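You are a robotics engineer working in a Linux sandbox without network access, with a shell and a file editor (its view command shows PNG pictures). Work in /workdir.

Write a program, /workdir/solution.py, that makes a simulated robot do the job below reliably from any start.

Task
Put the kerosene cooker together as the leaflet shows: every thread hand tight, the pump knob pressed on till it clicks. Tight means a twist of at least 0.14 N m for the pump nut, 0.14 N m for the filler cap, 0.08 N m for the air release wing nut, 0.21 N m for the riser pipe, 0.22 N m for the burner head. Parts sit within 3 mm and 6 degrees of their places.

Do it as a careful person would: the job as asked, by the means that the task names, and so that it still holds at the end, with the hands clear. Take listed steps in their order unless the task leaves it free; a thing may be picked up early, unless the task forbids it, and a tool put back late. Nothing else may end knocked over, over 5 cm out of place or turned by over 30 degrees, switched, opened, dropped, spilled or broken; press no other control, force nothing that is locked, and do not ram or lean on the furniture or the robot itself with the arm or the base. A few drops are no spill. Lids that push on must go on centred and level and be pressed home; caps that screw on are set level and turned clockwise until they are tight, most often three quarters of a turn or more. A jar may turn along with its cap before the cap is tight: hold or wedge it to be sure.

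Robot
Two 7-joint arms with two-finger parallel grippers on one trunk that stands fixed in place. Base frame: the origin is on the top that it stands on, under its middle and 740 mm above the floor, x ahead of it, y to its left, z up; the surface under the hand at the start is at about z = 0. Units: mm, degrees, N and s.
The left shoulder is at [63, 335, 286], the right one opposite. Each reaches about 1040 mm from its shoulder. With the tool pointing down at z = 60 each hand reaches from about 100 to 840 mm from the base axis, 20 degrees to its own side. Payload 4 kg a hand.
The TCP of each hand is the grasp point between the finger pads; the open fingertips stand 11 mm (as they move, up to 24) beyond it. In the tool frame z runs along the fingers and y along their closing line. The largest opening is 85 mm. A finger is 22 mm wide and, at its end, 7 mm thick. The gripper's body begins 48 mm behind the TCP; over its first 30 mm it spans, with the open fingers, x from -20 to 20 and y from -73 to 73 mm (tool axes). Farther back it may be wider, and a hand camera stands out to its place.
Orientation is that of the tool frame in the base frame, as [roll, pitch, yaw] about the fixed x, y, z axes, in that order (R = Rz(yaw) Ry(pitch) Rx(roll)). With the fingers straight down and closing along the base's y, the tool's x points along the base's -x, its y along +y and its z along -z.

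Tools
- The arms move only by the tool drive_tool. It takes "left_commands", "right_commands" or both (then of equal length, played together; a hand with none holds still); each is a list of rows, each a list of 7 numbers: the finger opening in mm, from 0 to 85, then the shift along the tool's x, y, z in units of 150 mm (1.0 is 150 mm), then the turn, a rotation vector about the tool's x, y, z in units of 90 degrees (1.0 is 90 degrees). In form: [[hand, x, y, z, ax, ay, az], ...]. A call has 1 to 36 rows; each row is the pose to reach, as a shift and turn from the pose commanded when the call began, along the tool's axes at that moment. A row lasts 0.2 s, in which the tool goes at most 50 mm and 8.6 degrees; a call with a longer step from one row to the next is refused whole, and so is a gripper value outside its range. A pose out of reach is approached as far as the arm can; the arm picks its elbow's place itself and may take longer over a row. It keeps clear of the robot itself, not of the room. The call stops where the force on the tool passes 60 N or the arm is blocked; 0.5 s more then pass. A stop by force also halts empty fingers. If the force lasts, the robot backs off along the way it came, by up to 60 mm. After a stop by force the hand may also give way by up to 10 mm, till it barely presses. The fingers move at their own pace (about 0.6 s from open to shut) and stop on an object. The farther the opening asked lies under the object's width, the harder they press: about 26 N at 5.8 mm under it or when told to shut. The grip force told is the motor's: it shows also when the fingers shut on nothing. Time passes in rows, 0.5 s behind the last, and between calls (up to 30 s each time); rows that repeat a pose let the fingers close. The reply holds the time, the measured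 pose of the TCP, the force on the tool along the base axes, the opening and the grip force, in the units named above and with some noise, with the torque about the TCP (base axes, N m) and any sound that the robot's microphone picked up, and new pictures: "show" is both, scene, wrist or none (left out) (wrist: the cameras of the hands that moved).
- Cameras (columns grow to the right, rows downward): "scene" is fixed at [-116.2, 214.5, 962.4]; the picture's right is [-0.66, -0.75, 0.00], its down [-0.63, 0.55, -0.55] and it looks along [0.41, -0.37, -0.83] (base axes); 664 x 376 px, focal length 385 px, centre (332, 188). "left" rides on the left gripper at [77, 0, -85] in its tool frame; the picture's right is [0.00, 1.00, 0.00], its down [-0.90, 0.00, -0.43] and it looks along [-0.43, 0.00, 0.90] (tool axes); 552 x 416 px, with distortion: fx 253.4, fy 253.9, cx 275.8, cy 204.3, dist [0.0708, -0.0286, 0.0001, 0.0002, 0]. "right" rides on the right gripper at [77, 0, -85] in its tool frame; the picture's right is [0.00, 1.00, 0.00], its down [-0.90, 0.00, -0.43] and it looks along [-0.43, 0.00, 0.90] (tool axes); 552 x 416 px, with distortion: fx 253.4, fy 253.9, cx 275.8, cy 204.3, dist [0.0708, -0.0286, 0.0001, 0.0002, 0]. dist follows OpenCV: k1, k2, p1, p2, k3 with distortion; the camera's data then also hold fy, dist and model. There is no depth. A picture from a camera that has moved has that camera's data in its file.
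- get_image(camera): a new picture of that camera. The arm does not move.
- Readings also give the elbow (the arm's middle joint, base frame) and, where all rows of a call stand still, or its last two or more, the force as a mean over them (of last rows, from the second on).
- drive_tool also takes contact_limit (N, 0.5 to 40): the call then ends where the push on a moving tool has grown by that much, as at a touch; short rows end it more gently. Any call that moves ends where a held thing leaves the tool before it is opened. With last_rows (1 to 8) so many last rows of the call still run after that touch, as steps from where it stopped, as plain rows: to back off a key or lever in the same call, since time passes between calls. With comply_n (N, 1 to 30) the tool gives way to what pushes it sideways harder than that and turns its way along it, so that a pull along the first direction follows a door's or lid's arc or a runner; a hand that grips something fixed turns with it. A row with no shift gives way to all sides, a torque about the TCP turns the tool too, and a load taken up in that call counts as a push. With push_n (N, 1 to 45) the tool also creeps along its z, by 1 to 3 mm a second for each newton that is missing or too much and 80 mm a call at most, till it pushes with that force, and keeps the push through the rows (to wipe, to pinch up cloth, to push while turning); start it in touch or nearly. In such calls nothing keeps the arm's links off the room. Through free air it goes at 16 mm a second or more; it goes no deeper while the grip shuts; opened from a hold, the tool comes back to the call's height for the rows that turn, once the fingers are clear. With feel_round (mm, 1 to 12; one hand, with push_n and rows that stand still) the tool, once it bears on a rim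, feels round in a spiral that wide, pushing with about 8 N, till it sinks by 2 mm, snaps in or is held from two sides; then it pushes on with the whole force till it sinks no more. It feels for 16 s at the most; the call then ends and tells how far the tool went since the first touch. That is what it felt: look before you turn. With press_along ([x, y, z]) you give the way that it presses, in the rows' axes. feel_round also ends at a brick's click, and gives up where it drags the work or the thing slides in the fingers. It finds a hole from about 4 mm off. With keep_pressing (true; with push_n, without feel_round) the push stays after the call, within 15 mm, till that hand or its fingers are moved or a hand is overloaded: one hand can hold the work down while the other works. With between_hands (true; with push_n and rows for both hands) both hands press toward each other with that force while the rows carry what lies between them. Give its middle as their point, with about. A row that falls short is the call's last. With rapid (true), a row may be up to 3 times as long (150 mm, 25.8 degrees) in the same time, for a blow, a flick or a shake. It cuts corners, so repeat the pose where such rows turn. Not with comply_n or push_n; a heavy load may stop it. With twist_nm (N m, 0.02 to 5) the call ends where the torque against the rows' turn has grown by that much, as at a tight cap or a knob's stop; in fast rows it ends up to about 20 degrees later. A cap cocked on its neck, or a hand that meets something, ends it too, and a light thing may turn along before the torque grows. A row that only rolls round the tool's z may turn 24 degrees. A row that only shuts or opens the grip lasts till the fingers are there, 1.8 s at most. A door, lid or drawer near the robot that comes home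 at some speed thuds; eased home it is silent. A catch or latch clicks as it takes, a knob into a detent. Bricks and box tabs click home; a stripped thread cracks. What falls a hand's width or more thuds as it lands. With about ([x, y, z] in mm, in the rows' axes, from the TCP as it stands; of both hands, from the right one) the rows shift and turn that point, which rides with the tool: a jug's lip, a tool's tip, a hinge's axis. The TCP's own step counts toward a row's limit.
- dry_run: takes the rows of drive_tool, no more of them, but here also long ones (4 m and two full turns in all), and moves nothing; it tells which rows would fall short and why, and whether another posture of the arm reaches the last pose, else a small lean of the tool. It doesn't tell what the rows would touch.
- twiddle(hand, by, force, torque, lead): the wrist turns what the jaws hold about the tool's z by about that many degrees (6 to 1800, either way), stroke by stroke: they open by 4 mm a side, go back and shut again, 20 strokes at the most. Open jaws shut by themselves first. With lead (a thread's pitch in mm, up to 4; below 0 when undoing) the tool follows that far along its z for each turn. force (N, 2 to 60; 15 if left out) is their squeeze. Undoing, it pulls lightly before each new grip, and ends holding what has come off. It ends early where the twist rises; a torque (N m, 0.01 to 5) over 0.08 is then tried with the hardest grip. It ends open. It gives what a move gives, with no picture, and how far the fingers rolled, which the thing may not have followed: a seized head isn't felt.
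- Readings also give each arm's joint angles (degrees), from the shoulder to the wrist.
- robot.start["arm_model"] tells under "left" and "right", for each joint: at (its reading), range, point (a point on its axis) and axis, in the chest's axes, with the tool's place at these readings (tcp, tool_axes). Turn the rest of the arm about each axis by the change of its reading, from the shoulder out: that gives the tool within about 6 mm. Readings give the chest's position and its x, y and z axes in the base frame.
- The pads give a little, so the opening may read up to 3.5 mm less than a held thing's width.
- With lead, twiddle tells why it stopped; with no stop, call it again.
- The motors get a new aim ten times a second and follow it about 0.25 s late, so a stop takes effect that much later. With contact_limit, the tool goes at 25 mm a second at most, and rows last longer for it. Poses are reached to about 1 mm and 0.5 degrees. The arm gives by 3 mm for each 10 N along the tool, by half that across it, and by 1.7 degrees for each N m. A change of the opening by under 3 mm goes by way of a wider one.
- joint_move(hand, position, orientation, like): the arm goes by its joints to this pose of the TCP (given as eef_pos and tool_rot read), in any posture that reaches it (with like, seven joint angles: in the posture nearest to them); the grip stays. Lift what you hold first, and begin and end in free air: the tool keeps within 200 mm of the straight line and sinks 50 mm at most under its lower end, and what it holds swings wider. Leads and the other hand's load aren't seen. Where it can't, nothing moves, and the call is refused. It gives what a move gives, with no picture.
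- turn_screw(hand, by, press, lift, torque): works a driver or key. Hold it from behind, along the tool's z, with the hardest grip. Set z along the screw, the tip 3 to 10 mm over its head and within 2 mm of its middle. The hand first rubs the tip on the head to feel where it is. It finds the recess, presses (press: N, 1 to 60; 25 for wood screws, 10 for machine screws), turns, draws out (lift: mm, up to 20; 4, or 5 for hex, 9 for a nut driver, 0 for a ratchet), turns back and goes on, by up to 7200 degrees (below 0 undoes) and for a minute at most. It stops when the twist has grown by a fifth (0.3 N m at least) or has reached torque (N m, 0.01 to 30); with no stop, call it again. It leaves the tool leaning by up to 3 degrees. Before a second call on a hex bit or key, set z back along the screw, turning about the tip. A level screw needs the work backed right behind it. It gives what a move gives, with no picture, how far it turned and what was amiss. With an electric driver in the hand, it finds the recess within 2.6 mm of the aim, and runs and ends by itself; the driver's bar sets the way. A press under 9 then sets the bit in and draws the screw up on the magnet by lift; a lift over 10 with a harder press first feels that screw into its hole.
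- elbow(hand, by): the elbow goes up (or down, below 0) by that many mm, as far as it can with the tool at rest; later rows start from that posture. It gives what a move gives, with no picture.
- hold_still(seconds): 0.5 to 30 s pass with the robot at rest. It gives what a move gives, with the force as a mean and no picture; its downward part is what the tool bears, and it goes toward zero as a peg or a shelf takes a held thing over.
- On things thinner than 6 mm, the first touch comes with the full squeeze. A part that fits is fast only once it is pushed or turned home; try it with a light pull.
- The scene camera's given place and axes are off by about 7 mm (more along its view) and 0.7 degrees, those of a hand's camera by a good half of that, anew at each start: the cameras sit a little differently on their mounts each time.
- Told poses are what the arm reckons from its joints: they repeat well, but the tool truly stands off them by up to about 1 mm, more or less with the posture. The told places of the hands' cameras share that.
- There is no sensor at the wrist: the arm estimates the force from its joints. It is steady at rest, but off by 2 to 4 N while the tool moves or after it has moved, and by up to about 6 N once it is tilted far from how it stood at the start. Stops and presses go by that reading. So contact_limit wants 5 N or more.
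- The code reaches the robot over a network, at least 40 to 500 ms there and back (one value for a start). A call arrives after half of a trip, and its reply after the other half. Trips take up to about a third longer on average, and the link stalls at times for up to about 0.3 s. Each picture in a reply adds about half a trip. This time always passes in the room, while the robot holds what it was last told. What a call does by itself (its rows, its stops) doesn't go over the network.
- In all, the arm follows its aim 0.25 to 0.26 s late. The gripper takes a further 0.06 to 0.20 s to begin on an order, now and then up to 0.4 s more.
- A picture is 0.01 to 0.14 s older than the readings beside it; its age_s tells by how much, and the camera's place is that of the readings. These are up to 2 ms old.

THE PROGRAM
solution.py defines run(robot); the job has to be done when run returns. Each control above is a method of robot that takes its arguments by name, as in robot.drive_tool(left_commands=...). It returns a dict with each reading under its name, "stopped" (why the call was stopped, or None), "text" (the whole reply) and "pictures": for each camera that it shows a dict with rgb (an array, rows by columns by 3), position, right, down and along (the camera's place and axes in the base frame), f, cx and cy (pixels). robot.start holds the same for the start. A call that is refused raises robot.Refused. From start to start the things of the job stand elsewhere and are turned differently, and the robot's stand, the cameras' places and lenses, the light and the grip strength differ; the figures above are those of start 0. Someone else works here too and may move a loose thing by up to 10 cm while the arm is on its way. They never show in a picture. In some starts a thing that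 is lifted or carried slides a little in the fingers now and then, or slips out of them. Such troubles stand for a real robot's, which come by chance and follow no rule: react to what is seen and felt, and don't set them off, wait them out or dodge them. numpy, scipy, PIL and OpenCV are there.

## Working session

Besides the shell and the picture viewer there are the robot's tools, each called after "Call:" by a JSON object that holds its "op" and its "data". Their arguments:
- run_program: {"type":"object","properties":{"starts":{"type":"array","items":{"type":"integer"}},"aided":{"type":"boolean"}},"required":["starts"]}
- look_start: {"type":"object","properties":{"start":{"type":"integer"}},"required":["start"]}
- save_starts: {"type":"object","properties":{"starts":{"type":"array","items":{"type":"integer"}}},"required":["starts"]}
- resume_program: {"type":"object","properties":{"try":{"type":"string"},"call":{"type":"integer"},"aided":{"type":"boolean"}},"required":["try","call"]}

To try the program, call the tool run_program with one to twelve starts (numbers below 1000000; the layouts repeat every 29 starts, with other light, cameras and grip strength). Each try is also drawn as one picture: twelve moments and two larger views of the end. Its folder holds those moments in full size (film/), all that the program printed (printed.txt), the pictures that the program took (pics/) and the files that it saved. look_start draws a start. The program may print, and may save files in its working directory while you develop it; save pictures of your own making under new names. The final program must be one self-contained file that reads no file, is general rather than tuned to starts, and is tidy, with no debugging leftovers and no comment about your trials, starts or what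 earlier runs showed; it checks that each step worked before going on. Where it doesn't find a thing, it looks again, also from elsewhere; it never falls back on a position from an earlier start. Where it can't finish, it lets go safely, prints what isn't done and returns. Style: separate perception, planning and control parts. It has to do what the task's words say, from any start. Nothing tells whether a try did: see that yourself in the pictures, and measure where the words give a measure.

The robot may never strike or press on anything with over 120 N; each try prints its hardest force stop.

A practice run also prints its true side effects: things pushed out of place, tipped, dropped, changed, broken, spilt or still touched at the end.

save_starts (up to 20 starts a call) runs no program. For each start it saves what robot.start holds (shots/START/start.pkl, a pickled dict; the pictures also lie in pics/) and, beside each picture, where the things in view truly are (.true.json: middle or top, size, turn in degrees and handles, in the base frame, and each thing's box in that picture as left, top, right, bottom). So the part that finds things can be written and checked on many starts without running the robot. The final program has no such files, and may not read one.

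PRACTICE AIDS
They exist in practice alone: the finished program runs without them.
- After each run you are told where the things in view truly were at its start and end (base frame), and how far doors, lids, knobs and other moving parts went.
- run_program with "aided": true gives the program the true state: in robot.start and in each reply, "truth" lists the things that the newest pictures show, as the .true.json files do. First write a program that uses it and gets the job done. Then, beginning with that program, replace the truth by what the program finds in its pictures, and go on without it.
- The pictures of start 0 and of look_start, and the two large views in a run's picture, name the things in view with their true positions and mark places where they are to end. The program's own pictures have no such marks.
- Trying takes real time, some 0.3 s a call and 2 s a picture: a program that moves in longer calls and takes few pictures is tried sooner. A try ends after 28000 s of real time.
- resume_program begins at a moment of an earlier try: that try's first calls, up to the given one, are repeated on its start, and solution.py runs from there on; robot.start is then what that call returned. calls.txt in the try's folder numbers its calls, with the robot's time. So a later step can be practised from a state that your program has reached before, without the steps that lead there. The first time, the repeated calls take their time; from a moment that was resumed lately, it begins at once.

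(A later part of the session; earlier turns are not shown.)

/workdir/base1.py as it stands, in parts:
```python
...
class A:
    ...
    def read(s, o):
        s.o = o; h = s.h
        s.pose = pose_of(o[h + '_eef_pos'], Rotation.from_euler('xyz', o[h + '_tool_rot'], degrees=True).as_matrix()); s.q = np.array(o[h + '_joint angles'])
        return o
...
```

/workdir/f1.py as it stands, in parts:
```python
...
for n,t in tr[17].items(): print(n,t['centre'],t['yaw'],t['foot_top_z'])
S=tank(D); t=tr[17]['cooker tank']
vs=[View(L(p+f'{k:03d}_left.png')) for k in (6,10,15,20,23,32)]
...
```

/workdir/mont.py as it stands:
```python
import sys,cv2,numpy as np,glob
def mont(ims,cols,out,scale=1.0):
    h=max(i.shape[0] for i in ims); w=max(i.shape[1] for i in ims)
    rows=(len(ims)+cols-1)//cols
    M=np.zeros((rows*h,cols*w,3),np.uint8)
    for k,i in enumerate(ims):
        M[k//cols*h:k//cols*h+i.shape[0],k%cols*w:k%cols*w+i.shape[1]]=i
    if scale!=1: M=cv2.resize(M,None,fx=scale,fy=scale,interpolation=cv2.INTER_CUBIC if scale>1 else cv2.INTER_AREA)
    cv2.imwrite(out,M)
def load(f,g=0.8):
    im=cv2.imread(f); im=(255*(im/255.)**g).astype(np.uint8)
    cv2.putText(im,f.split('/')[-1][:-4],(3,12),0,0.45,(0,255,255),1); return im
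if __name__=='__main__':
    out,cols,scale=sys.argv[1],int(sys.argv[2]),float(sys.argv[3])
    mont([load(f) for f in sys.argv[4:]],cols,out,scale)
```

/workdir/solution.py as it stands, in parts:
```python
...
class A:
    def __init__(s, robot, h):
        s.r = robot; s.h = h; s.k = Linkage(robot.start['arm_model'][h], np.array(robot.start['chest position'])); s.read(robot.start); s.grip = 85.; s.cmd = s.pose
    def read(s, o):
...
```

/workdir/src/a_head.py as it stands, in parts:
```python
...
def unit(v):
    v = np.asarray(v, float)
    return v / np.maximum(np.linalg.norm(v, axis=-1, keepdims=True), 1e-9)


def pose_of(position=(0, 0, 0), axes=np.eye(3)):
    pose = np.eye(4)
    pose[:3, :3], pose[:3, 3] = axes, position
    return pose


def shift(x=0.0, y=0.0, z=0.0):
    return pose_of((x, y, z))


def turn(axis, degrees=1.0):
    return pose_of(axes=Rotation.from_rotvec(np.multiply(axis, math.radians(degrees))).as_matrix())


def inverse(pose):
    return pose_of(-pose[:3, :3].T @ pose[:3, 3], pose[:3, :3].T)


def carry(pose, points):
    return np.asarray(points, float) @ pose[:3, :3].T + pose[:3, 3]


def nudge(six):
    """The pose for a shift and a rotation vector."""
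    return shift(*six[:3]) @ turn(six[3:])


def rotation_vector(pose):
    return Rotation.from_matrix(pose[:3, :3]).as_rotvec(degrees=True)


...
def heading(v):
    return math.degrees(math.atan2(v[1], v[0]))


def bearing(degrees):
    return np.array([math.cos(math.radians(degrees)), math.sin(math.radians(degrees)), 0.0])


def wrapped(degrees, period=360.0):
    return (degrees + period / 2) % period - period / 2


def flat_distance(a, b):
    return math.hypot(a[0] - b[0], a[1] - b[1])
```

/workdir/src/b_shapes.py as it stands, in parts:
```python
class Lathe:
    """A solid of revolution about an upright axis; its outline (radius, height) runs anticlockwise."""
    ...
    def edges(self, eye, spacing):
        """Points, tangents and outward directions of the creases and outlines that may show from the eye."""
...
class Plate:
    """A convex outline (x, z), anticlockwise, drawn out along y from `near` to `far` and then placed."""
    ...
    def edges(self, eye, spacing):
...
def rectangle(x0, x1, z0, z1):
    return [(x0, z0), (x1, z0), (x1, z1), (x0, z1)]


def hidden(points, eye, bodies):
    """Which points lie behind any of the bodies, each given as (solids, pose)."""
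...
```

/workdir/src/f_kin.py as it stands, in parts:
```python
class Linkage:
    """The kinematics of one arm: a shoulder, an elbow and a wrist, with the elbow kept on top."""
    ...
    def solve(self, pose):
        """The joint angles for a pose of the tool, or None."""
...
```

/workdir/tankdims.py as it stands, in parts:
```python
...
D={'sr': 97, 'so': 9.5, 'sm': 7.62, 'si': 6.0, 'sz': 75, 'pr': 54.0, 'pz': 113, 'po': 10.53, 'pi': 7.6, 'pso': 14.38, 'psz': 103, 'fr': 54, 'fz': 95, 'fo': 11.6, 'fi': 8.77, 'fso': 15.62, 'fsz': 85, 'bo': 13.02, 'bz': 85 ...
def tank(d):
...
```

```bash
cd /workdir; cp src/d_view.py tmp/d_view_old.py; cat > src/d_view.py <<'E'
class Lens:
    """Where a camera sits on what carries it."""

    def __init__(self, mount):
        self.mount = mount


def camera_pose(picture):
    axes = np.array([picture["right"], picture["down"], picture["along"]]).T
    return pose_of(picture["position"], Rotation.from_matrix(axes).as_matrix())


class View:
    """A picture, with the pose of the tool that carried the camera and the opening of its fingers."""

    def __init__(self, picture, lens, tool=np.eye(4), width=None):
        self.lens, self.tool, self.width = lens, tool, width
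        self.focal = np.array([picture["f"], picture.get("fy", picture["f"])])
        self.centre = np.array([picture["cx"], picture["cy"]]) - 0.5
        self.radial = np.array(picture.get("dist", (0, 0)))[:2]
        self.rgb = cv2.GaussianBlur(np.asarray(picture["rgb"], np.float32), (0, 0), 0.6)
        self.open = np.zeros(self.rgb.shape[:2], np.uint8)
        self.open[3:-3, 3:-3] = 255
        self._flow = {}

    @property
    def pose(self):
        return self.tool @ self.lens.mount

    @property
    def eye(self):
        return self.pose[:3, 3]

    def project(self, points):
        local = carry(inverse(self.pose), points)
        xy = np.clip(local[..., :2] / np.maximum(local[..., 2:], 1e-3), -4, 4)
        r2 = np.minimum((xy ** 2).sum(-1, keepdims=True), 2.2)
        return xy * (1 + self.radial[0] * r2 + self.radial[1] * r2 ** 2) * self.focal + self.centre

    def rays(self, pixels):
        bent = (np.asarray(pixels, float) - self.centre) / self.focal
        xy = bent
        for _ in range(5):
            r2 = (xy ** 2).sum(-1, keepdims=True)
            xy = bent / (1 + self.radial[0] * r2 + self.radial[1] * r2 ** 2)
        return unit(np.concatenate([xy, np.ones_like(xy[..., :1])], -1)) @ self.pose[:3, :3].T

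    def on_plane(self, pixels, height):
        rays = self.rays(pixels)
        return self.eye + rays * (height - self.eye[2]) / np.minimum(rays[..., 2:], -1e-3)

    def shows(self, pixels):
        return sample(self.open, pixels) > 250

    def silhouette(self, clouds, margin):
        """A mask over the convex hulls of some sets of points."""
        mask = np.zeros_like(self.open)
        for cloud in clouds:
            hull = cv2.convexHull(np.round(self.project(cloud) * 8).astype(np.int32))
            cv2.fillConvexPoly(mask, hull, 255, shift=3)
        return cv2.dilate(mask, disc(margin)) > 0

    def mask_fingers(self):
        self.open[self.silhouette([carry(self.tool, plate.corners) for plate in fingers(self.width)], 2)] = 0
        return self

    def flow(self, blur):
        """The strength of edges with twice their direction, as two channels, blurred."""
        if blur not in self._flow:
            gx, gy = (cv2.Sobel(self.rgb, cv2.CV_32F, *d, scale=0.25) for d in ((1, 0), (0, 1)))
            tensor = np.dstack([(gx * gx - gy * gy).sum(2), 2 * (gx * gy).sum(2)])
            tensor /= (self.rgb.mean(2, keepdims=True) + 40) ** 2
            tensor /= np.linalg.norm(tensor, axis=2, keepdims=True) + 0.12 ** 2
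            self._flow[blur] = cv2.GaussianBlur(tensor * (self.open[..., None] > 0), (0, 0), blur)
        return self._flow[blur]


def disc(radius):
    return cv2.getStructuringElement(cv2.MORPH_ELLIPSE, (2 * radius + 1,) * 2)


def sample(image, pixels):
    """The image at an array of pixel positions, interpolated."""
    flat = np.asarray(pixels, np.float32).reshape(-1, 2)
    count = len(flat)
    grid = np.zeros((count // 512 + 1, 512, 2), np.float32)
    grid.reshape(-1, 2)[:count] = flat
    values = cv2.remap(image, grid, None, cv2.INTER_LINEAR).reshape(-1, *image.shape[2:])[:count]
    return values.reshape(np.shape(pixels)[:-1] + image.shape[2:])


def contour(view, solids, pose, others=(), spacing=2.5):
    """The visible edge points of a body (in its own frame), with their pixels and normals in the picture."""
    eye = carry(inverse(pose), view.eye)
    step = spacing * np.linalg.norm(eye) / view.focal[0]
    points, tangents, outward = map(np.concatenate, zip(*(solid.edges(eye, step) for solid in solids)))
    pixels = view.project(carry(pose, points))
    keep = view.shows(pixels)
    keep[keep] = ~hidden(carry(pose, points + 0.25 * outward)[keep], view.eye, [(solids, pose), *others])
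    points, pixels = points[keep], pixels[keep]
    along = unit(view.project(carry(pose, points + 0.1 * tangents[keep])) - pixels)
    return points, pixels, along[:, ::-1] * [1, -1]


def edge_match(view, solids, pose, trials, blur=1.0, spacing=2.5):
    """How well a body's edges meet the picture's at each of some poses near the given one: (sums, count)."""
    points, _, normals = contour(view, solids, pose, (), spacing)
    wanted = np.c_[normals[:, 0] ** 2 - normals[:, 1] ** 2, 2 * normals.prod(1)]
    moved = points @ trials[:, :3, :3].transpose(0, 2, 1) + trials[:, None, :3, 3]
    return (sample(view.flow(blur), view.project(moved)) * wanted).sum((1, 2)), len(points)


def shifted(pose, offsets):
    poses = np.tile(pose, (len(offsets), 1, 1))
    poses[:, :3, 3] += offsets
    return poses


def lattice(*axes):
    return np.stack(np.meshgrid(*axes, indexing="ij"), -1).reshape(-1, len(axes))


def span(reach, step):
    return np.arange(-int(reach / step), int(reach / step) + 1) * float(step)


def nearest_edges(view, pixels, normals, sigma):
    """For each pixel: how far along its normal the likeliest edge lies, and how clear it is (0 to 1)."""
    steps = span(math.ceil(2.5 * sigma) + 1, 0.5)
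    line = pixels[:, None] + steps[:, None] * normals[:, None]
    along = (normals[:, ::-1] * [1, -1])[:, None]
    profile = sum(sample(view.rgb, line + k * along) for k in (-1, 0, 1)) / 3
    slope = np.linalg.norm(profile[:, 2:] - profile[:, :-2], axis=-1) / (profile[:, 1:-1].mean(-1) + 40)
    before, here, after = slope[:, :-2], slope[:, 1:-1], slope[:, 2:]
    clarity = here ** 2 / (here ** 2 + 0.06 ** 2) * ((here >= before) & (here > after)) * view.shows(line[:, 2:-2])
    best = np.argmax(clarity * here ** 0.25 * np.exp(-0.5 * (steps[2:-2] / sigma) ** 2), axis=1)
    pick = np.arange(len(pixels)), best
    fine = (before[pick] - after[pick]) / np.minimum(before[pick] - 2 * here[pick] + after[pick], -1e-9) / 2
    return steps[2:-2][best] + 0.5 * np.clip(fine, -0.5, 0.5), clarity[pick]


@dataclass
class Fit:
    values: np.ndarray
    support: float      # the share of the model's edges that the pictures confirm
    count: int
    spread: np.ndarray  # the standard error of each value


def fit_edges(scene, start, slack, sigmas=(3, 2, 1.2, 0.8, 0.8), spacing=2.5):
    """Adjust some values until the edges of bodies meet those in the pictures.

    scene(values) lists (view, solids, their pose, bodies in front); slack tells how far
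    each value is expected to be from its start."""
    start, slack = np.array(start, float), np.array(slack, float)
    values, info = start.copy(), np.diag(slack ** -2.0)
    miss = clarity = np.zeros(0)
    for sigma in sigmas:
        found = []
        for view, solids, pose, others in scene(values):
            points, pixels, normals = contour(view, solids, pose, others, spacing)
            offset, clear = nearest_edges(view, pixels, normals, sigma)
            found.append((points, normals, (pixels * normals).sum(1) + offset, clear))

        def misses(trial):
            return np.concatenate([(view.project(carry(pose, points)) * normals).sum(1) - goal
                                   for (view, _, pose, _), (points, normals, goal, _) in zip(scene(trial), found)])

        clarity, miss = np.concatenate([f[3] for f in found]), misses(values)
        jacobian = np.array([(misses(values + 0.01 * e) - miss) / 0.01 for e in np.eye(len(values))]).T
        for _ in range(4):
            weight = clarity / (1 + (miss / (0.6 * sigma)) ** 2) ** 2
            info = jacobian.T @ (weight[:, None] * jacobian) + np.diag(slack ** -2.0)
            step = -np.linalg.solve(info, jacobian.T @ (weight * miss) + (values - start) / slack ** 2)
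            values, miss = values + step, miss + jacobian @ step
    support = float(np.mean(clarity * np.exp(-0.5 * (miss / 0.8) ** 2))) if len(miss) else 0.0
    return Fit(values, support, len(miss), np.sqrt(np.diag(np.linalg.inv(info))))


E
cat > src/c_hand.py <<'E'
def fingertip(width):
    """How far the fingertips stand beyond the tool's centre at an opening."""
    return 24.2 - 57.15 + math.sqrt(57.15 ** 2 - (width / 2 - 5) ** 2)


def both_sides(outline, depth):
    return [Plate(outline, -depth, depth, turn(Z, side)) for side in (90, -90)]


def pads(width):
    tip = fingertip(width)
    return both_sides(rectangle(width / 2 + 0.15, width / 2 + 6.8, tip - 37.1, tip), 10.85)


def fingers(width):
    """The fingers, their links and the palm, in the tool's frame."""
    y, tip, wide = width / 2, fingertip(width), 62 + width / 8
    return (both_sides([(y, tip - 38), (y + 14, tip - 38), (y + 12, tip - 14), (y + 7, tip), (y, tip)], 11)
            + both_sides([(5, -78), (wide, -78), (wide, -62), (y + 31, tip - 46), (y + 13, tip - 35), (y + 1, tip - 38)], 20)
            + [Plate(rectangle(-20, 20, -78, -48), -38, 38)])


E
cat > dev.py <<'E'
import glob,json,pickle,sys,time,os
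from mont import mont
def L(f):
    j=json.load(open(f[:-4]+'.json')); j['rgb']=cv2.imread(f)[:,:,::-1].copy(); return j
def draw(view, bodies, centre=None, half=None, z=3, g=0.75, others=(), mask=False, text=None):
    im=(255*(np.clip(view.rgb[:,:,::-1],0,255)/255.)**g).astype(np.uint8)
    if mask: im[view.open==0,2]+=60
    if centre is None: u0=np.zeros(2); size=(im.shape[1]*z,im.shape[0]*z)
    else: u0=view.project(np.array(centre,float))-half; size=(2*half*z,2*half*z)
    im=cv2.warpAffine(im,np.array([[z,0,-u0[0]*z],[0,z,-u0[1]*z]],float),(int(size[0]),int(size[1])),flags=cv2.INTER_CUBIC)
    for solids,pose in bodies:
        _,px,_=contour(view,solids,pose,others)
        for p in (px-u0)*z: cv2.circle(im,(int(p[0]*16),int(p[1]*16)),12 if z>1.5 else 6,(255,0,255),-1,cv2.LINE_AA,4)
    if text: cv2.putText(im,text,(3,12),0,0.45,(0,255,255),1)
    return im
def fit_dims(scene, D, slack, sigmas=(3,2,2,1.5,1.2,1,.8,.8,.8), spacing=2.0, quiet=()):
    """scene(dict)-> list of (view,solids,pose,others); slack: dict of free keys"""
    keys=list(slack); x0=np.array([D[k] for k in keys],float); s=np.array([slack[k] for k in keys],float); x=x0+1e-3*np.random.RandomState(0).rand(len(keys))
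    def ev(x,steps=None):
        out=[];st=[]
        for i,(view,solids,pose,others) in enumerate(scene({**D,**dict(zip(keys,x))})):
            eye=carry(inverse(pose),view.eye)
            step=spacing*np.linalg.norm(eye)/view.focal[0] if steps is None else steps[i]; st.append(step)
            p,t,o=map(np.concatenate,zip(*(q.edges(eye,step) for q in solids)))
            out.append((view,solids,pose,others,p,t,o,view.project(carry(pose,p))))
        return out,st
    for sg in sigmas:
        base,st=ev(x); K=[];N=[];M=[];Cl=[]
        for view,solids,pose,others,p,t,o,px in base:
            keep=view.shows(px)&~hidden(carry(pose,p+.25*o),view.eye,[(solids,pose),*others])
            n=unit(view.project(carry(pose,p+.1*t))-px)[:,::-1]*[1,-1]
            off,cl=nearest_edges(view,px[keep],n[keep],sg); K.append(keep);N.append(n[keep]);M.append(-off);Cl.append(cl)
        miss=np.concatenate(M); cl=np.concatenate(Cl); J=[]
        for e in np.eye(len(x)):
            o2,_=ev(x+1e-7*e,st)
            J.append(np.concatenate([((b[7][k]-a[7][k])*n).sum(1)/1e-7 if len(a[7])==len(b[7]) else np.zeros(k.sum()) for a,b,k,n in zip(base,o2,K,N)]))
        J=np.array(J).T
        for _ in range(4):
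            w=cl/(1+(miss/(.6*sg))**2)**2
            H=J.T@(w[:,None]*J)+np.diag(s**-2.); d=-np.linalg.solve(H,J.T@(w*miss)+(x-x0)/s**2); x=x+d; miss=miss+J@d
    print('support %.2f'%np.mean(cl*np.exp(-.5*(miss/.8)**2)), {k:round(float(v),2) for k,v in zip(keys,x) if not k.startswith('_')})
    return {**D,**dict(zip(keys,x))}
E
cat > pre.py <<'E'
for _f in ['src/a_head.py','src/b_shapes.py','src/c_hand.py','src/d_view.py','dev.py','tankdims.py']: exec(open(_f).read())
np.set_printoptions(precision=2,suppress=True,linewidth=150)
E
cat > src/e_calib.py <<'E'
def remounted(view, change, pose):
    """Where a body would have to be for the view to show it as a camera moved by `change` does."""
    return view.pose @ inverse(change) @ inverse(view.pose) @ pose


def calibrate_on_pads(views):
    """Correct the mount of a hand's camera from pictures of its own finger pads."""
    lens, offsets = views[0].lens, lattice(*[span(14, 1.5)] * 3)
    match = sum(edge_match(view, pads(view.width), view.tool, shifted(view.tool, -offsets @ view.tool[:3, :3].T), spacing=6)[0]
                for view in views)
    lens.mount = shift(*offsets[np.argmax(match)]) @ lens.mount
    fit = fit_edges(lambda v: [(view, pads(view.width), remounted(view, nudge(v), view.tool), ()) for view in views],
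                    np.zeros(6), [2, 2, 2, 0.3, 0.3, 0.3], (3, 2, 1.5, 1, 0.8, 0.8))
    lens.mount = lens.mount @ nudge(fit.values)
    return fit


E
cat > t7.py <<'E'
exec(open('pre.py').read()); exec(open('src/e_calib.py').read())
import re
cal=pickle.load(open('tmp/cal7.pkl','rb'))
CAM=pose_of((77,0,-85),Rotation.from_matrix(np.array([[0,1,0],[-0.9025,0,-0.4307],[-0.4307,0,0.9025]]).T).as_matrix())
S=tank(D); ims=[]
for (st,h),(fs,v) in cal.items():
    lines=[l for l in open(f'runs/007_start{st}/printed.txt') if re.match(rf'(low|still) \S+ {h[0]} ',l)]
    lens=Lens(CAM); vs=[]
    for f,l in zip(fs,lines):
        p=L(f); T=camera_pose(p)@inverse(CAM); T[:3,3]=eval(re.search(r'\[.*?\]',l).group(0))
        vs.append(View(p,lens,T,float(re.search(r' w (\S+)',l).group(1))))
    t0=time.time(); g=calibrate_on_pads(vs[1:]); m0=lens.mount.copy(); t1=time.time()
    for w in vs: w.mask_fingers()
    T=lambda v: shift(v[0],v[1],v[9])@turn(Z,v[2])
    f=fit_edges(lambda v:[(w,S,remounted(w,nudge(v[3:9]),T(v)),()) for w in vs],[*v[:3],0,0,0,0,0,0,0],[1,1,1,4,4,4,.6,.6,.6,.01],(6,5,4,3,2,1.5,1,.8,.8))
    m1=m0@nudge(f.values[3:9]); d=m1@inverse(m0)
    print(st,h,'pads',(inverse(CAM)@m0)[:3,3],rotation_vector(inverse(CAM)@m0),round(g.support,2),'tank',(inverse(CAM)@m1)[:3,3],rotation_vector(inverse(CAM)@m1),round(f.support,2),'diff at tip',carry(d,[0,0,20])-[0,0,20],'at 200',carry(d,[0,0,200])-[0,0,200],round(t1-t0,1))
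    if len(ims)<6: ims+=[draw(w,[],z=1,mask=True,g=.5) for w in vs[1:]]
mont(ims,3,'tmp/m1.png')
E
python t7.py
```

```text
4 left pads [-3.39 -0.11 -6.23] [-0.02 -0.21  0.23] 0.63 tank [-3.49 -1.4  -5.42] [-0.35 -0.16  0.24] 0.6 diff at tip [0.16 0.02 0.82] at 200 [-0.9   0.18  0.81] 0.7
4 right pads [-3.27  0.75  3.7 ] [-0.21 -0.41  0.16] 0.66 tank [-3.2  -0.09  4.29] [-0.47 -0.39  0.16] 0.61 diff at tip [0.04 0.12 0.55] at 200 [-0.77  0.18  0.55] 0.6
9 left pads [-1.02  1.46 -2.52] [ 0.07 -0.16  0.31] 0.62 tank [-1.17  0.74 -2.42] [-0.01 -0.16  0.23] 0.55 diff at tip [ 0.46 -0.12  0.3 ] at 200 [ 0.22 -0.23  0.3 ] 0.6
9 right pads [7.21 0.4  1.94] [0.13 0.03 0.  ] 0.63 tank [ 7.02 -0.83  2.24] [-0.11  0.06 -0.08] 0.57 diff at tip [ 0.54 -0.09  0.48] at 200 [-0.21 -0.13  0.48] 0.6
12 left pads [ 2.13  0.55 -9.62] [ 0.12 -0.04 -0.32] 0.63 tank [ 1.72 -0.65 -8.7 ] [-0.06  0.12 -0.21] 0.59 diff at tip [ 0.32 -0.07  1.09] at 200 [-0.26  0.55  1.09] 0.5
12 right pads [-1.62  2.65 -9.21] [-0.15  0.47  0.03] 0.69 tank [-1.79  1.32 -8.3 ] [-0.65  0.54  0.06] 0.63 diff at tip [-0.19 -0.01  0.7 ] at 200 [-1.76  0.24  0.69] 0.5
14 left pads [-3.72  2.18 -4.23] [-0.14  0.4  -0.04] 0.65 tank [-3.94  1.15 -3.5 ] [-0.34  0.53  0.1 ] 0.6 diff at tip [0.23 0.01 0.82] at 200 [-0.39  0.56  0.82] 0.5
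14 right pads [-2.16 -0.37  7.02] [-0.01  0.05 -0.26] 0.67 tank [-2.22 -0.87  8.12] [ 0.04  0.08 -0.2 ] 0.6 diff at tip [ 0.06 -0.01  1.27] at 200 [0.21 0.19 1.27] 0.4
```

View /workdir/tmp/m1.png

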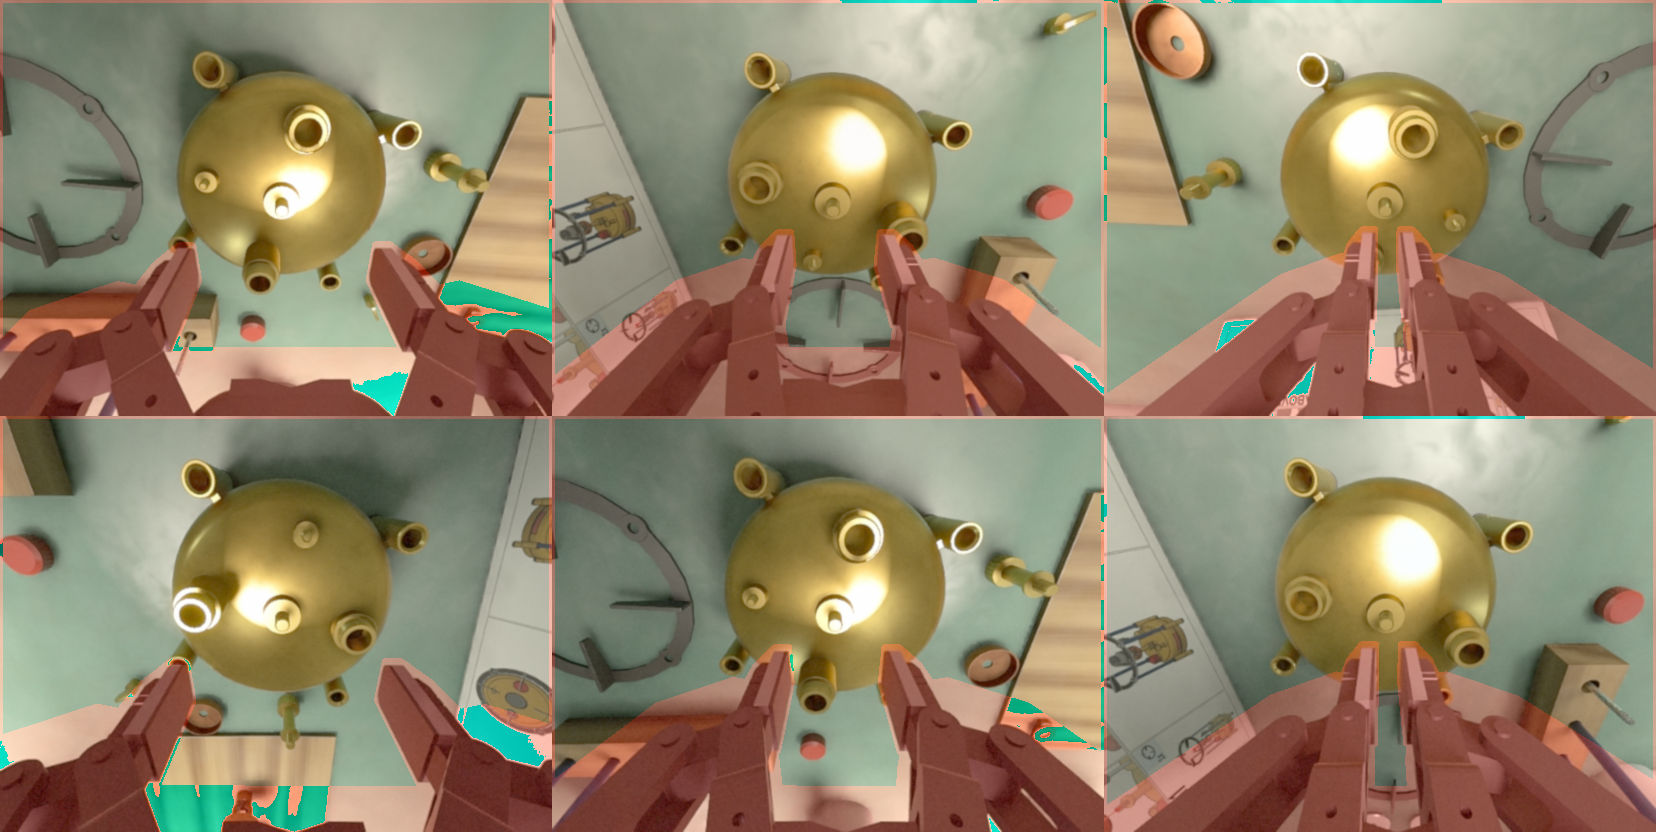

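```bash
cd /workdir; cat > src/c_shapes0.py <<'E'
def post(outline, at=(0, 0)):
    """A solid of revolution that is closed on its axis."""
    return Lathe([(0, outline[0][1]), *outline, (0, outline[-1][1])], at)

TANK = [post([(70, 10), (80, 14), (84, 20), (85, 28), (85, 50), (83.5, 57), (79, 63), (70, 68), (50, 73), (25, 76), (1, 77)]),
        post([(14.4, 50), (14.4, 103), (10.5, 103), (10.5, 113), (7.6, 113), (7.6, 52)], (54, 0)),
        post([(15.6, 50), (15.6, 85), (11.6, 85), (11.6, 95), (8.8, 95), (8.8, 52)], (-54, 0)),
        post([(13, 50), (13, 85.4), (4, 85.4), (4, 93.7)]),
        post([(7.5, 50), (7.5, 85.1), (3, 85.1), (3, 92.4)], (0, -56)),
        *(post([(9.5, 0), (9.5, 75), (7.6, 75), (6, 73), (6, 20)], 97 * bearing(45 + 90 * k)[:2]) for k in range(4))]
SH = {
 'washer': [Lathe(rectangle(5, 12.4, 0, 3))],
 'plunger': [post([(7.3, 0), (7.3, 10), (3, 10), (3, 78), (1.8, 80)])],
 'wing': [post([(6.5, 0), (6.5, 12)]), Plate(rectangle(-13, 13, 12, 28), -2, 2)],
 'filler': [Lathe([(0, 10), (12, 10), (12, 0), (17.5, 0), (17.5, 14.5), (14, 17), (0, 17)])],
 'nut': [Lathe([(3.3, 10), (11, 10), (11, 0), (16, 0), (16, 15), (3.3, 15)])],
 'knob': [post([(7.5, 0), (7.5, 9), (13, 12.5), (13, 20), (8, 25)])],
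 'riser': [post([(13.7, 0), (13.7, 15), (6.5, 15), (6.5, 46), (10.5, 47), (10.5, 51), (4.5, 51), (4.5, 63)])],
 'dish': [Lathe([(5, 0), (26, 0), (26, 13), (24, 13), (24, 2), (5, 2)])],
 'head': [post([(11, 0), (11, 14)]), post([(22, 31), (25, 34), (25, 44), (22, 44), (22, 39), (9.4, 39), (9.4, 52)])],
 'inner': [Lathe([(0, 18), (10.5, 18), (10.5, 0), (13.5, 0), (13.5, 19), (8, 20.5), (0, 21)])],
 'outer': [Lathe([(0, 25), (18, 25), (18, 0), (21, 0), (21, 26), (12, 28.3), (0, 29)])],
 'leg': [post([(6, 0), (6, 185), (3.5, 185), (3.5, 193), (1, 199)])],
 'pan': [Lathe(rectangle(88, 105, 0, 3)), *(Lathe(rectangle(4, 11, 0, 4), 97 * bearing(45 + 90 * k)[:2]) for k in range(4)),
         *(Plate([(88, 3), (105, 3), (105, 22), (44, 22), (44, 12)], -2, 2, turn(Z, 90 * k)) for k in range(4))],
}
NAMES = dict(washer='fibre washer', plunger='pump plunger', wing='air release wing nut', filler='filler cap', nut='pump nut', knob='pump knob', riser='riser pipe', dish='priming dish', head='burner head', inner='inner burner cap', outer='outer burner cap', leg='cooker leg', pan='pan support', tank='cooker tank')
DOWN = turn(Y, 180)
def hand_at(p, cam_bearing): return shift(*p) @ turn(Z, cam_bearing + 180) @ DOWN


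E
cat > src/h_arm0.py <<'E'
import pickle
LOGF = open('log.txt', 'w')
SHOTS = []
def log(*a):
    print(*a, file=LOGF, flush=True)
np.set_printoptions(precision=2, suppress=True, linewidth=200)

class Arm:
    def __init__(self, robot, side, start):
        self.robot, self.side = robot, side
        self.linkage = Linkage(start["arm_model"][side], np.array(start["chest position"]))
        self.note(start)
        self.opening = min(85.0, self.width)
        self.told_mount = inverse(self.pose) @ camera_pose(start["pictures"][side])
        self.lens = Lens(self.told_mount)

    def note(self, reply):
        side = self.side
        self.reply = reply
        self.pose = pose_of(reply[side + "_eef_pos"], Rotation.from_euler("xyz", reply[side + "_tool_rot"], degrees=True).as_matrix())
        self.joints, self.width = np.array(reply[side + "_joint angles"]), reply[side + "_width"]
        self.force, self.torque = np.array(reply[side + "_ft_force"]), np.array(reply[side + "_wrist_torque"])
        return reply

    def say(self, tag, goal=None):
        o, h = self.reply, self.side
        e = '' if goal is None else f'err {(self.pose[:3,3]-goal[:3,3])} {rotation_vector(self.pose @ inverse(goal))}'
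        log(tag, o['time_s'], h[0], self.pose[:3, 3], 'hd %.0f' % heading(self.pose[:3, 0]), e, 'w', self.width, o[h + '_gripper_force'], 'F', self.force, self.torque, self.joints.round().astype(int), o['stopped'] or '',
            {k: v for k, v in o.items() if not k.startswith(('left_', 'right_', 'chest', 'time_s', 'text', 'pictures', 'truth', 'stopped', 'arm_model'))} or '')

    def swing(self, pose):
        joints = self.linkage.solve(pose)
        self.note(self.robot.joint_move(hand=self.side, position=pose[:3, 3].tolist(), like=joints.tolist(),
                                        orientation=Rotation.from_matrix(pose[:3, :3]).as_euler("xyz", degrees=True).tolist()))

    def drive(self, steps, **options):
        rows = [[float(v) for v in (self.opening, *np.divide(step[:3], 150), *np.divide(step[3:], 90))] for step in steps]
        return self.note(self.robot.drive_tool(**{self.side + "_commands": rows}, **options))

    def step(self, six, pace=40, rest=0, **options):
        six = np.array(six, float)
        count = max(1, math.ceil(np.linalg.norm(six[:3]) / pace), math.ceil(np.linalg.norm(six[3:]) / (8 if six[:5].any() else 23)))
        return self.drive([six * k / count for k in range(1, count + 1)] + [six] * rest, **options)

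    def glide(self, pose, **options):
        change = inverse(self.pose) @ pose
        return self.step([*change[:3, 3], *rotation_vector(change)], **options)

    def grip(self, opening, **options):
        self.opening = opening
        return self.drive([np.zeros(6)], **options)

    def look(self, tag=''):
        reply = self.robot.get_image(camera=self.side)
        picture = reply["pictures"][self.side]
        tool = pose_of(self.pose[:3, 3], camera_pose(picture)[:3, :3] @ self.told_mount[:3, :3].T)
        self.truth = reply.get('truth')
        SHOTS.append(dict(tag=tag, side=self.side, picture=picture, tool=tool, width=self.width, mount=self.lens.mount, truth=self.truth))
        return View(picture, self.lens, tool, self.width)


E
cat > e6.py <<'E'
def tpose(t):
    return shift(*t['centre'][:2], t['foot_top_z'][0]) @ turn(Z, t['yaw'])
def run(robot):
    try: job(robot)
    finally: pickle.dump(SHOTS, open('shots.pkl', 'wb'))
def job(robot):
    arms = {h: Arm(robot, h, robot.start) for h in ('left', 'right')}
    known = {t['name']: t for t in robot.start['truth']}
    tank = tpose(known['cooker tank'])
    park = {}
    for h, a in arms.items():
        sg = 1 if h == 'left' else -1
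        park[h] = hand_at(a.linkage.shoulder * [1,1,0] + 350 * bearing(25 * sg) + [0,0,330], 25 * sg)
        a.swing(park[h]); a.say('park', park[h])
    for h, a in arms.items():
        az = heading(tank[:3, 3] - a.linkage.shoulder)
        a.swing(hand_at([*tank[:2, 3], 300], az + 135))
        g = hand_at([*tank[:2, 3], 165], az + 135)
        a.glide(g); a.say('low', g)
        vs = [a.look('cal')]
        for w in (85, 45, 12):
            a.opening = w; a.step([0, 0, 0, 0, 0, 90], rest=1); a.say('roll'); vs.append(a.look('cal'))
            for t in a.truth: known[t['name']] = t
        f = calibrate_on_pads(vs[1:]); log('pads', f)
        for v in vs: v.mask_fingers()
        T = lambda v: tank @ shift(v[0], v[1], v[9]) @ turn(Z, v[2])
        f = fit_edges(lambda v: [(w, TANK, remounted(w, nudge(v[3:9]), T(v)), ()) for w in vs], np.zeros(10), [1,1,1,3,3,3,.6,.6,.6,.01], (6,5,4,3,2,1.5,1,.8,.8))
        a.lens.mount = a.lens.mount @ nudge(f.values[3:9]); tank = T(f.values); log('tank', f)
        a.opening = 85; a.step([0, 0, -135, 0, 0, 0]); a.swing(park[h])
    L, R = arms['left'], arms['right']
    placed = []
    def locate(a, key, cam, guess=None):
        for attempt in range(3):
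            P = tpose(known[NAMES[key]]) if guess is None else guess
            top = known[NAMES[key]]['foot_top_z'][1]
            g = hand_at([*P[:2, 3], max(300, top + 100)], cam); a.swing(g)
            g = hand_at([*(P[:2, 3] - 40 * bearing(cam)[:2]), top + 70], cam)
            if a.linkage.solve(g) is None: g = hand_at([*P[:2, 3], top + 70], cam)
            a.glide(g); vs = [a.look(key).mask_fingers()]
            g = hand_at([*P[:2, 3], top + 40], cam); a.glide(g); a.say('above', g); vs.append(a.look(key).mask_fingers())
            ts = [t for t in a.truth if t['name'] == NAMES[key]]
            if ts:
                t = min(ts, key=lambda t: flat_distance(t['centre'], P[:, 3])); known[NAMES[key]] = t
                if flat_distance(t['centre'], P[:, 3]) > 3: log('MOVED'); a.step([0, 0, -100, 0, 0, 0]); guess = None; continue
            T = lambda v: shift(*v[:3]) @ P @ turn(Z, v[3])
            f = fit_edges(lambda v: [(w, SH[key], T(v), ()) for w in vs], np.zeros(4), [2, 2, .3, 2 if key in ('wing', 'pan') else .01])
            log('locate', key, f); return T(f.values)
    def pick(a, key, tipz, width, cam=None, guess=None, at=np.eye(4), gap=16):
        P = tpose(known[NAMES[key]]) if guess is None else guess
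        az = heading(P[:3, 3] - a.linkage.shoulder)
        cam = az if cam is None else cam
        a.opening = min(85, width + gap)
        P = locate(a, key, cam, guess)
        g = hand_at(carry(P @ at, [0, 0, tipz + fingertip(width)]), cam)
        a.glide(g @ shift(z=-12)); a.say('near', g); a.glide(g, contact_limit=8); a.say('at', g); a.glide(g); a.say('at', g)
        a.grip(0); a.say('shut', g)
        held = inverse(a.pose) @ P
        held[1, 3] = 0 if at is not None and np.allclose(at, np.eye(4)) else held[1, 3]
        a.step([0, 0, -60, 0, 0, 0], pace=15); a.say('lift'); v = a.look(key + ' held').mask_fingers()
        f = fit_edges(lambda x: [(v, SH[key], v.tool @ held @ nudge(x), ())], np.zeros(6), [1.5, 1.5, 1, 1, 1, .01])
        log('in hand', held[:3, 3], f)
        a.step([0, 0, a.pose[2, 3] - (430 if key == 'leg' else 330), 0, 0, 0])
        return held
    def hover(a, key, held, seat, above, turn_in=0, cam=None):
        nonlocal tank
        p = carry(tank, seat)
        cam = heading(p - a.linkage.shoulder) + turn_in if cam is None else cam
        def goal(dz):
            g = hand_at(carry(tank, seat) + [0, 0, dz], cam); g[:3, 3] -= g[:3, :3] @ held[:3, 3]; return g
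        g = goal(0); g[2, 3] = max(330, g[2, 3] + 130 if key == 'leg' else 0); a.swing(g)
        a.glide(goal(above + 25)); v = a.look(key + ' hover').mask_fingers()
        T = lambda v: tank @ shift(*v[:3]) @ turn(Z, v[3])
        f = fit_edges(lambda x: [(v, TANK, T(x), [(SH[key], v.tool @ held)] + [(s, tank @ q) for s, q in placed])], np.zeros(4), [1.5, 1.5, .5, 1])
        tank = T(f.values); log('tank', f)
        f = fit_edges(lambda x: [(v, SH[key], v.tool @ held @ nudge(x), ())], np.zeros(6), [1.5, 1.5, 1, 1, 1, .01])
        log('in hand', held[:3, 3], f)
        for _ in range(3):
            a.glide(goal(above)); a.say('hover', goal(above))
        a.look(key + ' low')
    def base_z(a, held): return (a.pose @ held)[2, 3]
    def lower(a, held, dist, limit=6):
        a.step([0, 0, dist, 0, 0, 0], pace=2, contact_limit=limit); a.say('lowered'); log('   part z', base_z(a, held))
    def leave(a, key, width, seat):
        a.grip(min(85, width + 12)); a.say('open'); a.step([0, 0, -50, 0, 0, 0]); a.look(key + ' left')
        log('TRUTH', [t for t in a.truth if t['name'] in (NAMES[key], 'cooker tank')], 'seat', carry(tank, seat))
        a.step([0, 0, a.pose[2, 3] - max(330, a.pose[2, 3] + 10), 0, 0, 0]); placed.append((SH[key], shift(*seat)))
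    def screw(a, key, held, torque):
        for k in range(4):
            a.note(robot.twiddle(hand=a.side, by=720, force=20, torque=torque, lead=1.5)); a.say('twiddle'); log(a.reply['text'][:700]); a.opening = a.width
            a.look(key + ' screwed'); log('TRUTH', [t for t in a.truth if t['name'] in (NAMES[key], 'cooker tank')])
            if a.reply['stopped']: break
    # washer
    held = pick(R, 'washer', -2, 24.8, cam=0)
    hover(R, 'washer', held, (0, 0, 85.4), 14); lower(R, held, 16); leave(R, 'washer', 24.8, (0, 0, 85.4))
    R.swing(park['right'])
    held = pick(L, 'plunger', 60, 6, cam=20)
    hover(L, 'plunger', held, (54, 0, 113), 5); lower(L, held, 62); leave(L, 'plunger', 6, (54, 0, 60))
    L.swing(park['left'])
    held = pick(R, 'filler', 4, 35)
    hover(R, 'filler', held, (-54, 0, 95), 4); lower(R, held, 16); screw(R, 'filler', held, 0.2); leave(R, 'filler', 35, (-54, 0, 85))
    held = pick(R, 'nut', 3, 32)
    hover(R, 'nut', held, (54, 0, 113), 40); lower(R, held, 52); screw(R, 'nut', held, 0.2); leave(R, 'nut', 32, (54, 0, 103))
    held = pick(R, 'knob', 11, 26)
    hover(R, 'knob', held, (54, 0, 113), 40); lower(R, held, 36, 6); lower(R, held, 10, 15); lower(R, held, 10, 15); leave(R, 'knob', 26, (54, 0, 130))
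    held = pick(R, 'riser', 3, 27.5, cam=-90)
    hover(R, 'riser', held, (0, 0, 93.7), 4); lower(R, held, 14); screw(R, 'riser', held, 0.3); leave(R, 'riser', 27.5, (0, 0, 88.4))
E
cat src/a_head.py src/b_shapes.py src/c_hand.py src/c_shapes0.py src/d_view.py src/e_calib.py src/f_kin.py src/h_arm0.py e6.py > solution.py; python - <<'E'
exec(open('/workdir/solution.py').read().replace("LOGF = open('log.txt', 'w')",""))
import json
for st in (20,17,4,9,12,14,22,26,27,28,19,23):
    s=pickle.load(open(f'/workdir/shots/{st}/start.pkl','rb')); k={h:Linkage(s['arm_model'][h],np.array(s['chest position'])) for h in ('left','right')}
    th={}
    for c in ('scene','left','right'):
        for t in json.load(open(f'/workdir/shots/{st}/pics/000_{c}.true.json'))['things']: th[t['name']]=t
    print(st,{n:(round(flat_distance(th[N]['centre'],k['left' if n in('plunger','leg','pan') else 'right'].shoulder)),th[N]['tilt']) for n,N in NAMES.items() if N in th}, round(flat_distance(th['cooker tank']['centre'],k['left'].shoulder)))
E
```

```text
20 {'washer': (250, 0), 'wing': (350, 0), 'filler': (471, 0), 'nut': (407, 0), 'knob': (331, 0), 'riser': (174, 0), 'dish': (320, 0), 'head': (413, 0), 'inner': (256, 0), 'outer': (248, 0), 'leg': (185, 0), 'pan': (368, 0), 'tank': (499, 0)} 447
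17 {'plunger': (240, 0), 'wing': (387, 0), 'filler': (455, 0), 'nut': (316, 0), 'knob': (120, 0), 'riser': (426, 0), 'dish': (435, 0), 'inner': (223, 90), 'outer': (396, 0), 'leg': (215, 0), 'pan': (373, 0), 'tank': (421, 0)} 421
4 {'washer': (184, 0), 'wing': (282, 0), 'nut': (214, 0), 'knob': (379, 180), 'riser': (404, 0), 'dish': (303, 0), 'head': (295, 0), 'inner': (316, 0), 'outer': (351, 0), 'leg': (211, 0), 'pan': (331, 0), 'tank': (491, 0)} 463
9 {'washer': (159, 0), 'plunger': (325, 0), 'wing': (217, 0), 'filler': (124, 0), 'nut': (247, 0), 'knob': (424, 0), 'riser': (365, 0), 'head': (444, 70), 'inner': (552, 0), 'outer': (519, 0), 'leg': (273, 0), 'pan': (329, 0), 'tank': (412, 0)} 572
12 {'washer': (184, 0), 'plunger': (253, 0), 'wing': (324, 0), 'filler': (311, 0), 'nut': (204, 0), 'knob': (228, 0), 'riser': (552, 0), 'dish': (447, 12), 'inner': (401, 0), 'outer': (238, 0), 'leg': (217, 0), 'pan': (377, 0), 'tank': (406, 0)} 480
14 {'washer': (165, 0), 'plunger': (289, 0), 'wing': (281, 0), 'filler': (334, 0), 'nut': (278, 0), 'knob': (434, 0), 'riser': (116, 0), 'dish': (342, 0), 'inner': (224, 0), 'outer': (484, 0), 'leg': (242, 0), 'pan': (370, 0), 'tank': (426, 0)} 511
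22 {'washer': (192, 0), 'plunger': (495, 0), 'filler': (425, 0), 'nut': (145, 0), 'knob': (349, 0), 'riser': (513, 0), 'dish': (148, 0), 'head': (642, 0), 'inner': (346, 0), 'outer': (446, 0), 'leg': (450, 0), 'pan': (462, 0), 'tank': (320, 0)} 635
26 {'washer': (180, 0), 'wing': (331, 0), 'nut': (277, 0), 'knob': (364, 0), 'riser': (434, 0), 'dish': (245, 0), 'head': (364, 0), 'inner': (358, 0), 'outer': (523, 0), 'leg': (257, 0), 'pan': (415, 0), 'tank': (299, 0)} 538
27 {'washer': (136, 0), 'plunger': (347, 0), 'wing': (493, 0), 'filler': (188, 0), 'nut': (489, 0), 'knob': (404, 0), 'riser': (356, 0), 'dish': (238, 0), 'inner': (463, 90), 'outer': (204, 0), 'leg': (300, 0), 'pan': (395, 0), 'tank': (394, 0)} 527
28 {'washer': (261, 0), 'plunger': (549, 0), 'wing': (518, 0), 'filler': (465, 0), 'nut': (375, 0), 'knob': (222, 0), 'riser': (372, 0), 'dish': (114, 0), 'head': (609, 0), 'inner': (443, 0), 'leg': (498, 0), 'pan': (515, 0), 'tank': (329, 0)} 717
19 {'washer': (184, 0), 'plunger': (306, 0), 'filler': (310, 0), 'nut': (281, 0), 'knob': (113, 0), 'riser': (156, 0), 'dish': (414, 0), 'head': (234, 0), 'inner': (499, 0), 'outer': (367, 0), 'leg': (260, 0), 'pan': (390, 0), 'tank': (465, 0)} 512
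23 {'washer': (166, 0), 'wing': (126, 0), 'filler': (167, 0), 'nut': (257, 0), 'knob': (425, 0), 'riser': (321, 0), 'dish': (312, 0), 'head': (570, 0), 'inner': (389, 0), 'outer': (481, 0), 'leg': (216, 0), 'pan': (329, 0), 'tank': (466, 0)} 488
```

```bash
cd /workdir; python - <<'E'
exec(open('/workdir/solution.py').read().replace("LOGF = open('log.txt', 'w')",""))
import json
for st in range(29):
    s=pickle.load(open(f'/workdir/shots/{st}/start.pkl','rb')); k={h:Linkage(s['arm_model'][h],np.array(s['chest position'])) for h in ('left','right')}
    th={}
    for c in ('scene','left','right'):
        for t in json.load(open(f'/workdir/shots/{st}/pics/000_{c}.true.json'))['things']: th[t['name']]=t
    def ok(t,h,zs): return all(k[h].solve(hand_at([*t['centre'][:2],z],heading(np.array(t['centre'])-k[h].shoulder))) is not None for z in zs)
    bad=[n+('?' if N not in th else 'T' if th[N]['tilt'] else '') for n,N in NAMES.items() if N not in th or th[N]['tilt'] or not any(ok(th[N],h,(th[N]['foot_top_z'][1]+15,250)) for h in k)]
    print(st,bad,[round(flat_distance(th['cooker tank']['centre'],k[h].shoulder)) for h in k])
E
```

```text
0 ['washer', 'wing', 'knob', 'riser?', 'dishT'] [539, 323]
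1 ['washer', 'plunger?', 'wing?', 'nutT', 'inner'] [543, 351]
2 ['washer', 'riserT', 'head?', 'inner', 'outerT'] [673, 287]
3 ['washer', 'plunger?', 'dish', 'innerT'] [500, 191]
4 ['plunger?', 'filler?', 'nut', 'knobT'] [463, 491]
5 ['washer', 'nut', 'head?', 'outer'] [664, 310]
6 ['washer', 'wing', 'filler', 'head?'] [513, 292]
7 ['washer', 'plunger?', 'innerT', 'outer'] [684, 325]
8 ['plunger?', 'nutT'] [474, 319]
9 ['washer', 'dish?', 'headT'] [572, 412]
10 ['plunger?', 'filler', 'dish', 'inner'] [811, 287]
11 ['washer', 'plunger?', 'wing', 'filler'] [669, 316]
12 ['nut', 'dishT', 'head?'] [480, 406]
13 ['washer', 'knob', 'riserT', 'head?'] [517, 254]
14 ['head?'] [511, 426]
15 ['washer', 'dish', 'outer?'] [563, 399]
16 ['plunger?', 'innerT', 'outerT'] [512, 338]
17 ['washer?', 'head?', 'innerT'] [421, 421]
18 ['filler', 'head?'] [814, 250]
19 ['wing?', 'head'] [512, 465]
20 ['plunger?', 'riser', 'outer'] [447, 499]
21 ['head?', 'pan'] [481, 596]
22 ['washer', 'wing?', 'nut'] [635, 320]
23 ['plunger?', 'filler', 'nut'] [488, 466]
24 ['plunger?', 'nut', 'knobT', 'headT'] [330, 557]
25 ['head?'] [827, 317]
26 ['washer', 'plunger?', 'filler?', 'dish'] [538, 299]
27 ['filler', 'dish', 'head?', 'innerT'] [527, 394]
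28 ['washer', 'knob', 'outer?'] [717, 329]
```

```bash
cd /workdir; python - <<'E'
s=open('e6.py').read()
s=s[:s.index("    # washer")]
s=s.replace("g = hand_at([*P[:2, 3], max(300, top + 100)], cam); a.swing(g)","a.swing(high(a, hand_at([*P[:2, 3], max(300, top + 100)], cam)))")
s=s.replace("        a.step([0, 0, a.pose[2, 3] - (430 if key == 'leg' else 330), 0, 0, 0])\n","        a.glide(high(a, shift(z=(430 if key == 'leg' else 330) - a.pose[2, 3]) @ a.pose))\n")
s=s.replace("g[2, 3] = max(330, g[2, 3] + 130 if key == 'leg' else 0); a.swing(g)","g[2, 3] = max(330, g[2, 3] + 130 if key == 'leg' else 0); a.swing(high(a, g))")
s=s.replace("def run(robot):","""def high(a, g):
    g = g.copy()
    while a.linkage.solve(g) is None and g[2, 3] > 150: g[2, 3] -= 10
    return g
def run(robot):""")
s+='''
    def arm_for(key):
        t = known[NAMES[key]]
        order = sorted(arms.values(), key=lambda a: flat_distance(t['centre'], a.linkage.shoulder))
        for a in order:
            if all(a.linkage.solve(hand_at([*t['centre'][:2], z], heading(np.array(t['centre']) - a.linkage.shoulder))) is not None for z in (t['foot_top_z'][1] + 10, 250)):
                for b in arms.values():
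                    if b is not a and flat_distance(b.pose[:, 3], park[b.side][:, 3]) > 20: b.swing(park[b.side])
                return a
    for t in R.look().__class__ and R.truth: known[t['name']] = t
    log(known.keys())
    a = arm_for('washer'); held = pick(a, 'washer', -2, 24.8, cam=0)
    hover(a, 'washer', held, (0, 0, 85.4), 14); lower(a, held, 16); leave(a, 'washer', 24.8, (0, 0, 85.4))
    a = arm_for('plunger'); held = pick(a, 'plunger', 60, 6, cam=20)
    hover(a, 'plunger', held, (54, 0, 113), 5); lower(a, held, 62); leave(a, 'plunger', 6, (54, 0, 60))
    a = arm_for('filler'); held = pick(a, 'filler', 4, 35)
    hover(a, 'filler', held, (-54, 0, 95), 4); lower(a, held, 16); screw(a, 'filler', held, 0.2); leave(a, 'filler', 35, (-54, 0, 85))
    a = arm_for('nut'); held = pick(a, 'nut', 3, 32)
    hover(a, 'nut', held, (54, 0, 113), 40); lower(a, held, 52); screw(a, 'nut', held, 0.2); leave(a, 'nut', 32, (54, 0, 103))
    a = arm_for('knob'); held = pick(a, 'knob', 11, 26)
    hover(a, 'knob', held, (54, 0, 113), 40); lower(a, held, 36, 6); lower(a, held, 10, 15); lower(a, held, 10, 15); leave(a, 'knob', 26, (54, 0, 130))
    a = arm_for('riser'); held = pick(a, 'riser', 3, 27.5)
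    hover(a, 'riser', held, (0, 0, 93.7), 4); lower(a, held, 14); screw(a, 'riser', held, 0.3); leave(a, 'riser', 27.5, (0, 0, 88.4))
    a = arm_for('wing'); t = known[NAMES['wing']]; az = heading(np.array(t['centre']) - a.linkage.shoulder)
    held = pick(a, 'wing', 14, 4, cam=az + wrapped(t['yaw'] - az, 180))
    hover(a, 'wing', held, (0, -56, 92.4), 4); lower(a, held, 14)
    for k in range(8):
        a.step([0, 0, 0, 0, 0, 90], push_n=4, twist_nm=0.1); a.say('turn'); log(a.reply['text'][:400])
        if a.reply['stopped']: break
        if k % 2 == 0: a.grip(34); a.step([0, 0, 0, 0, 0, -180]); a.grip(0); a.say('regrip')
    leave(a, 'wing', 4, (0, -56, 85))
'''
open('e6.py','w').write(s)
E
cat src/a_head.py src/b_shapes.py src/c_hand.py src/c_shapes0.py src/d_view.py src/e_calib.py src/f_kin.py src/h_arm0.py e6.py > solution.py
```

```text
(no output)
```

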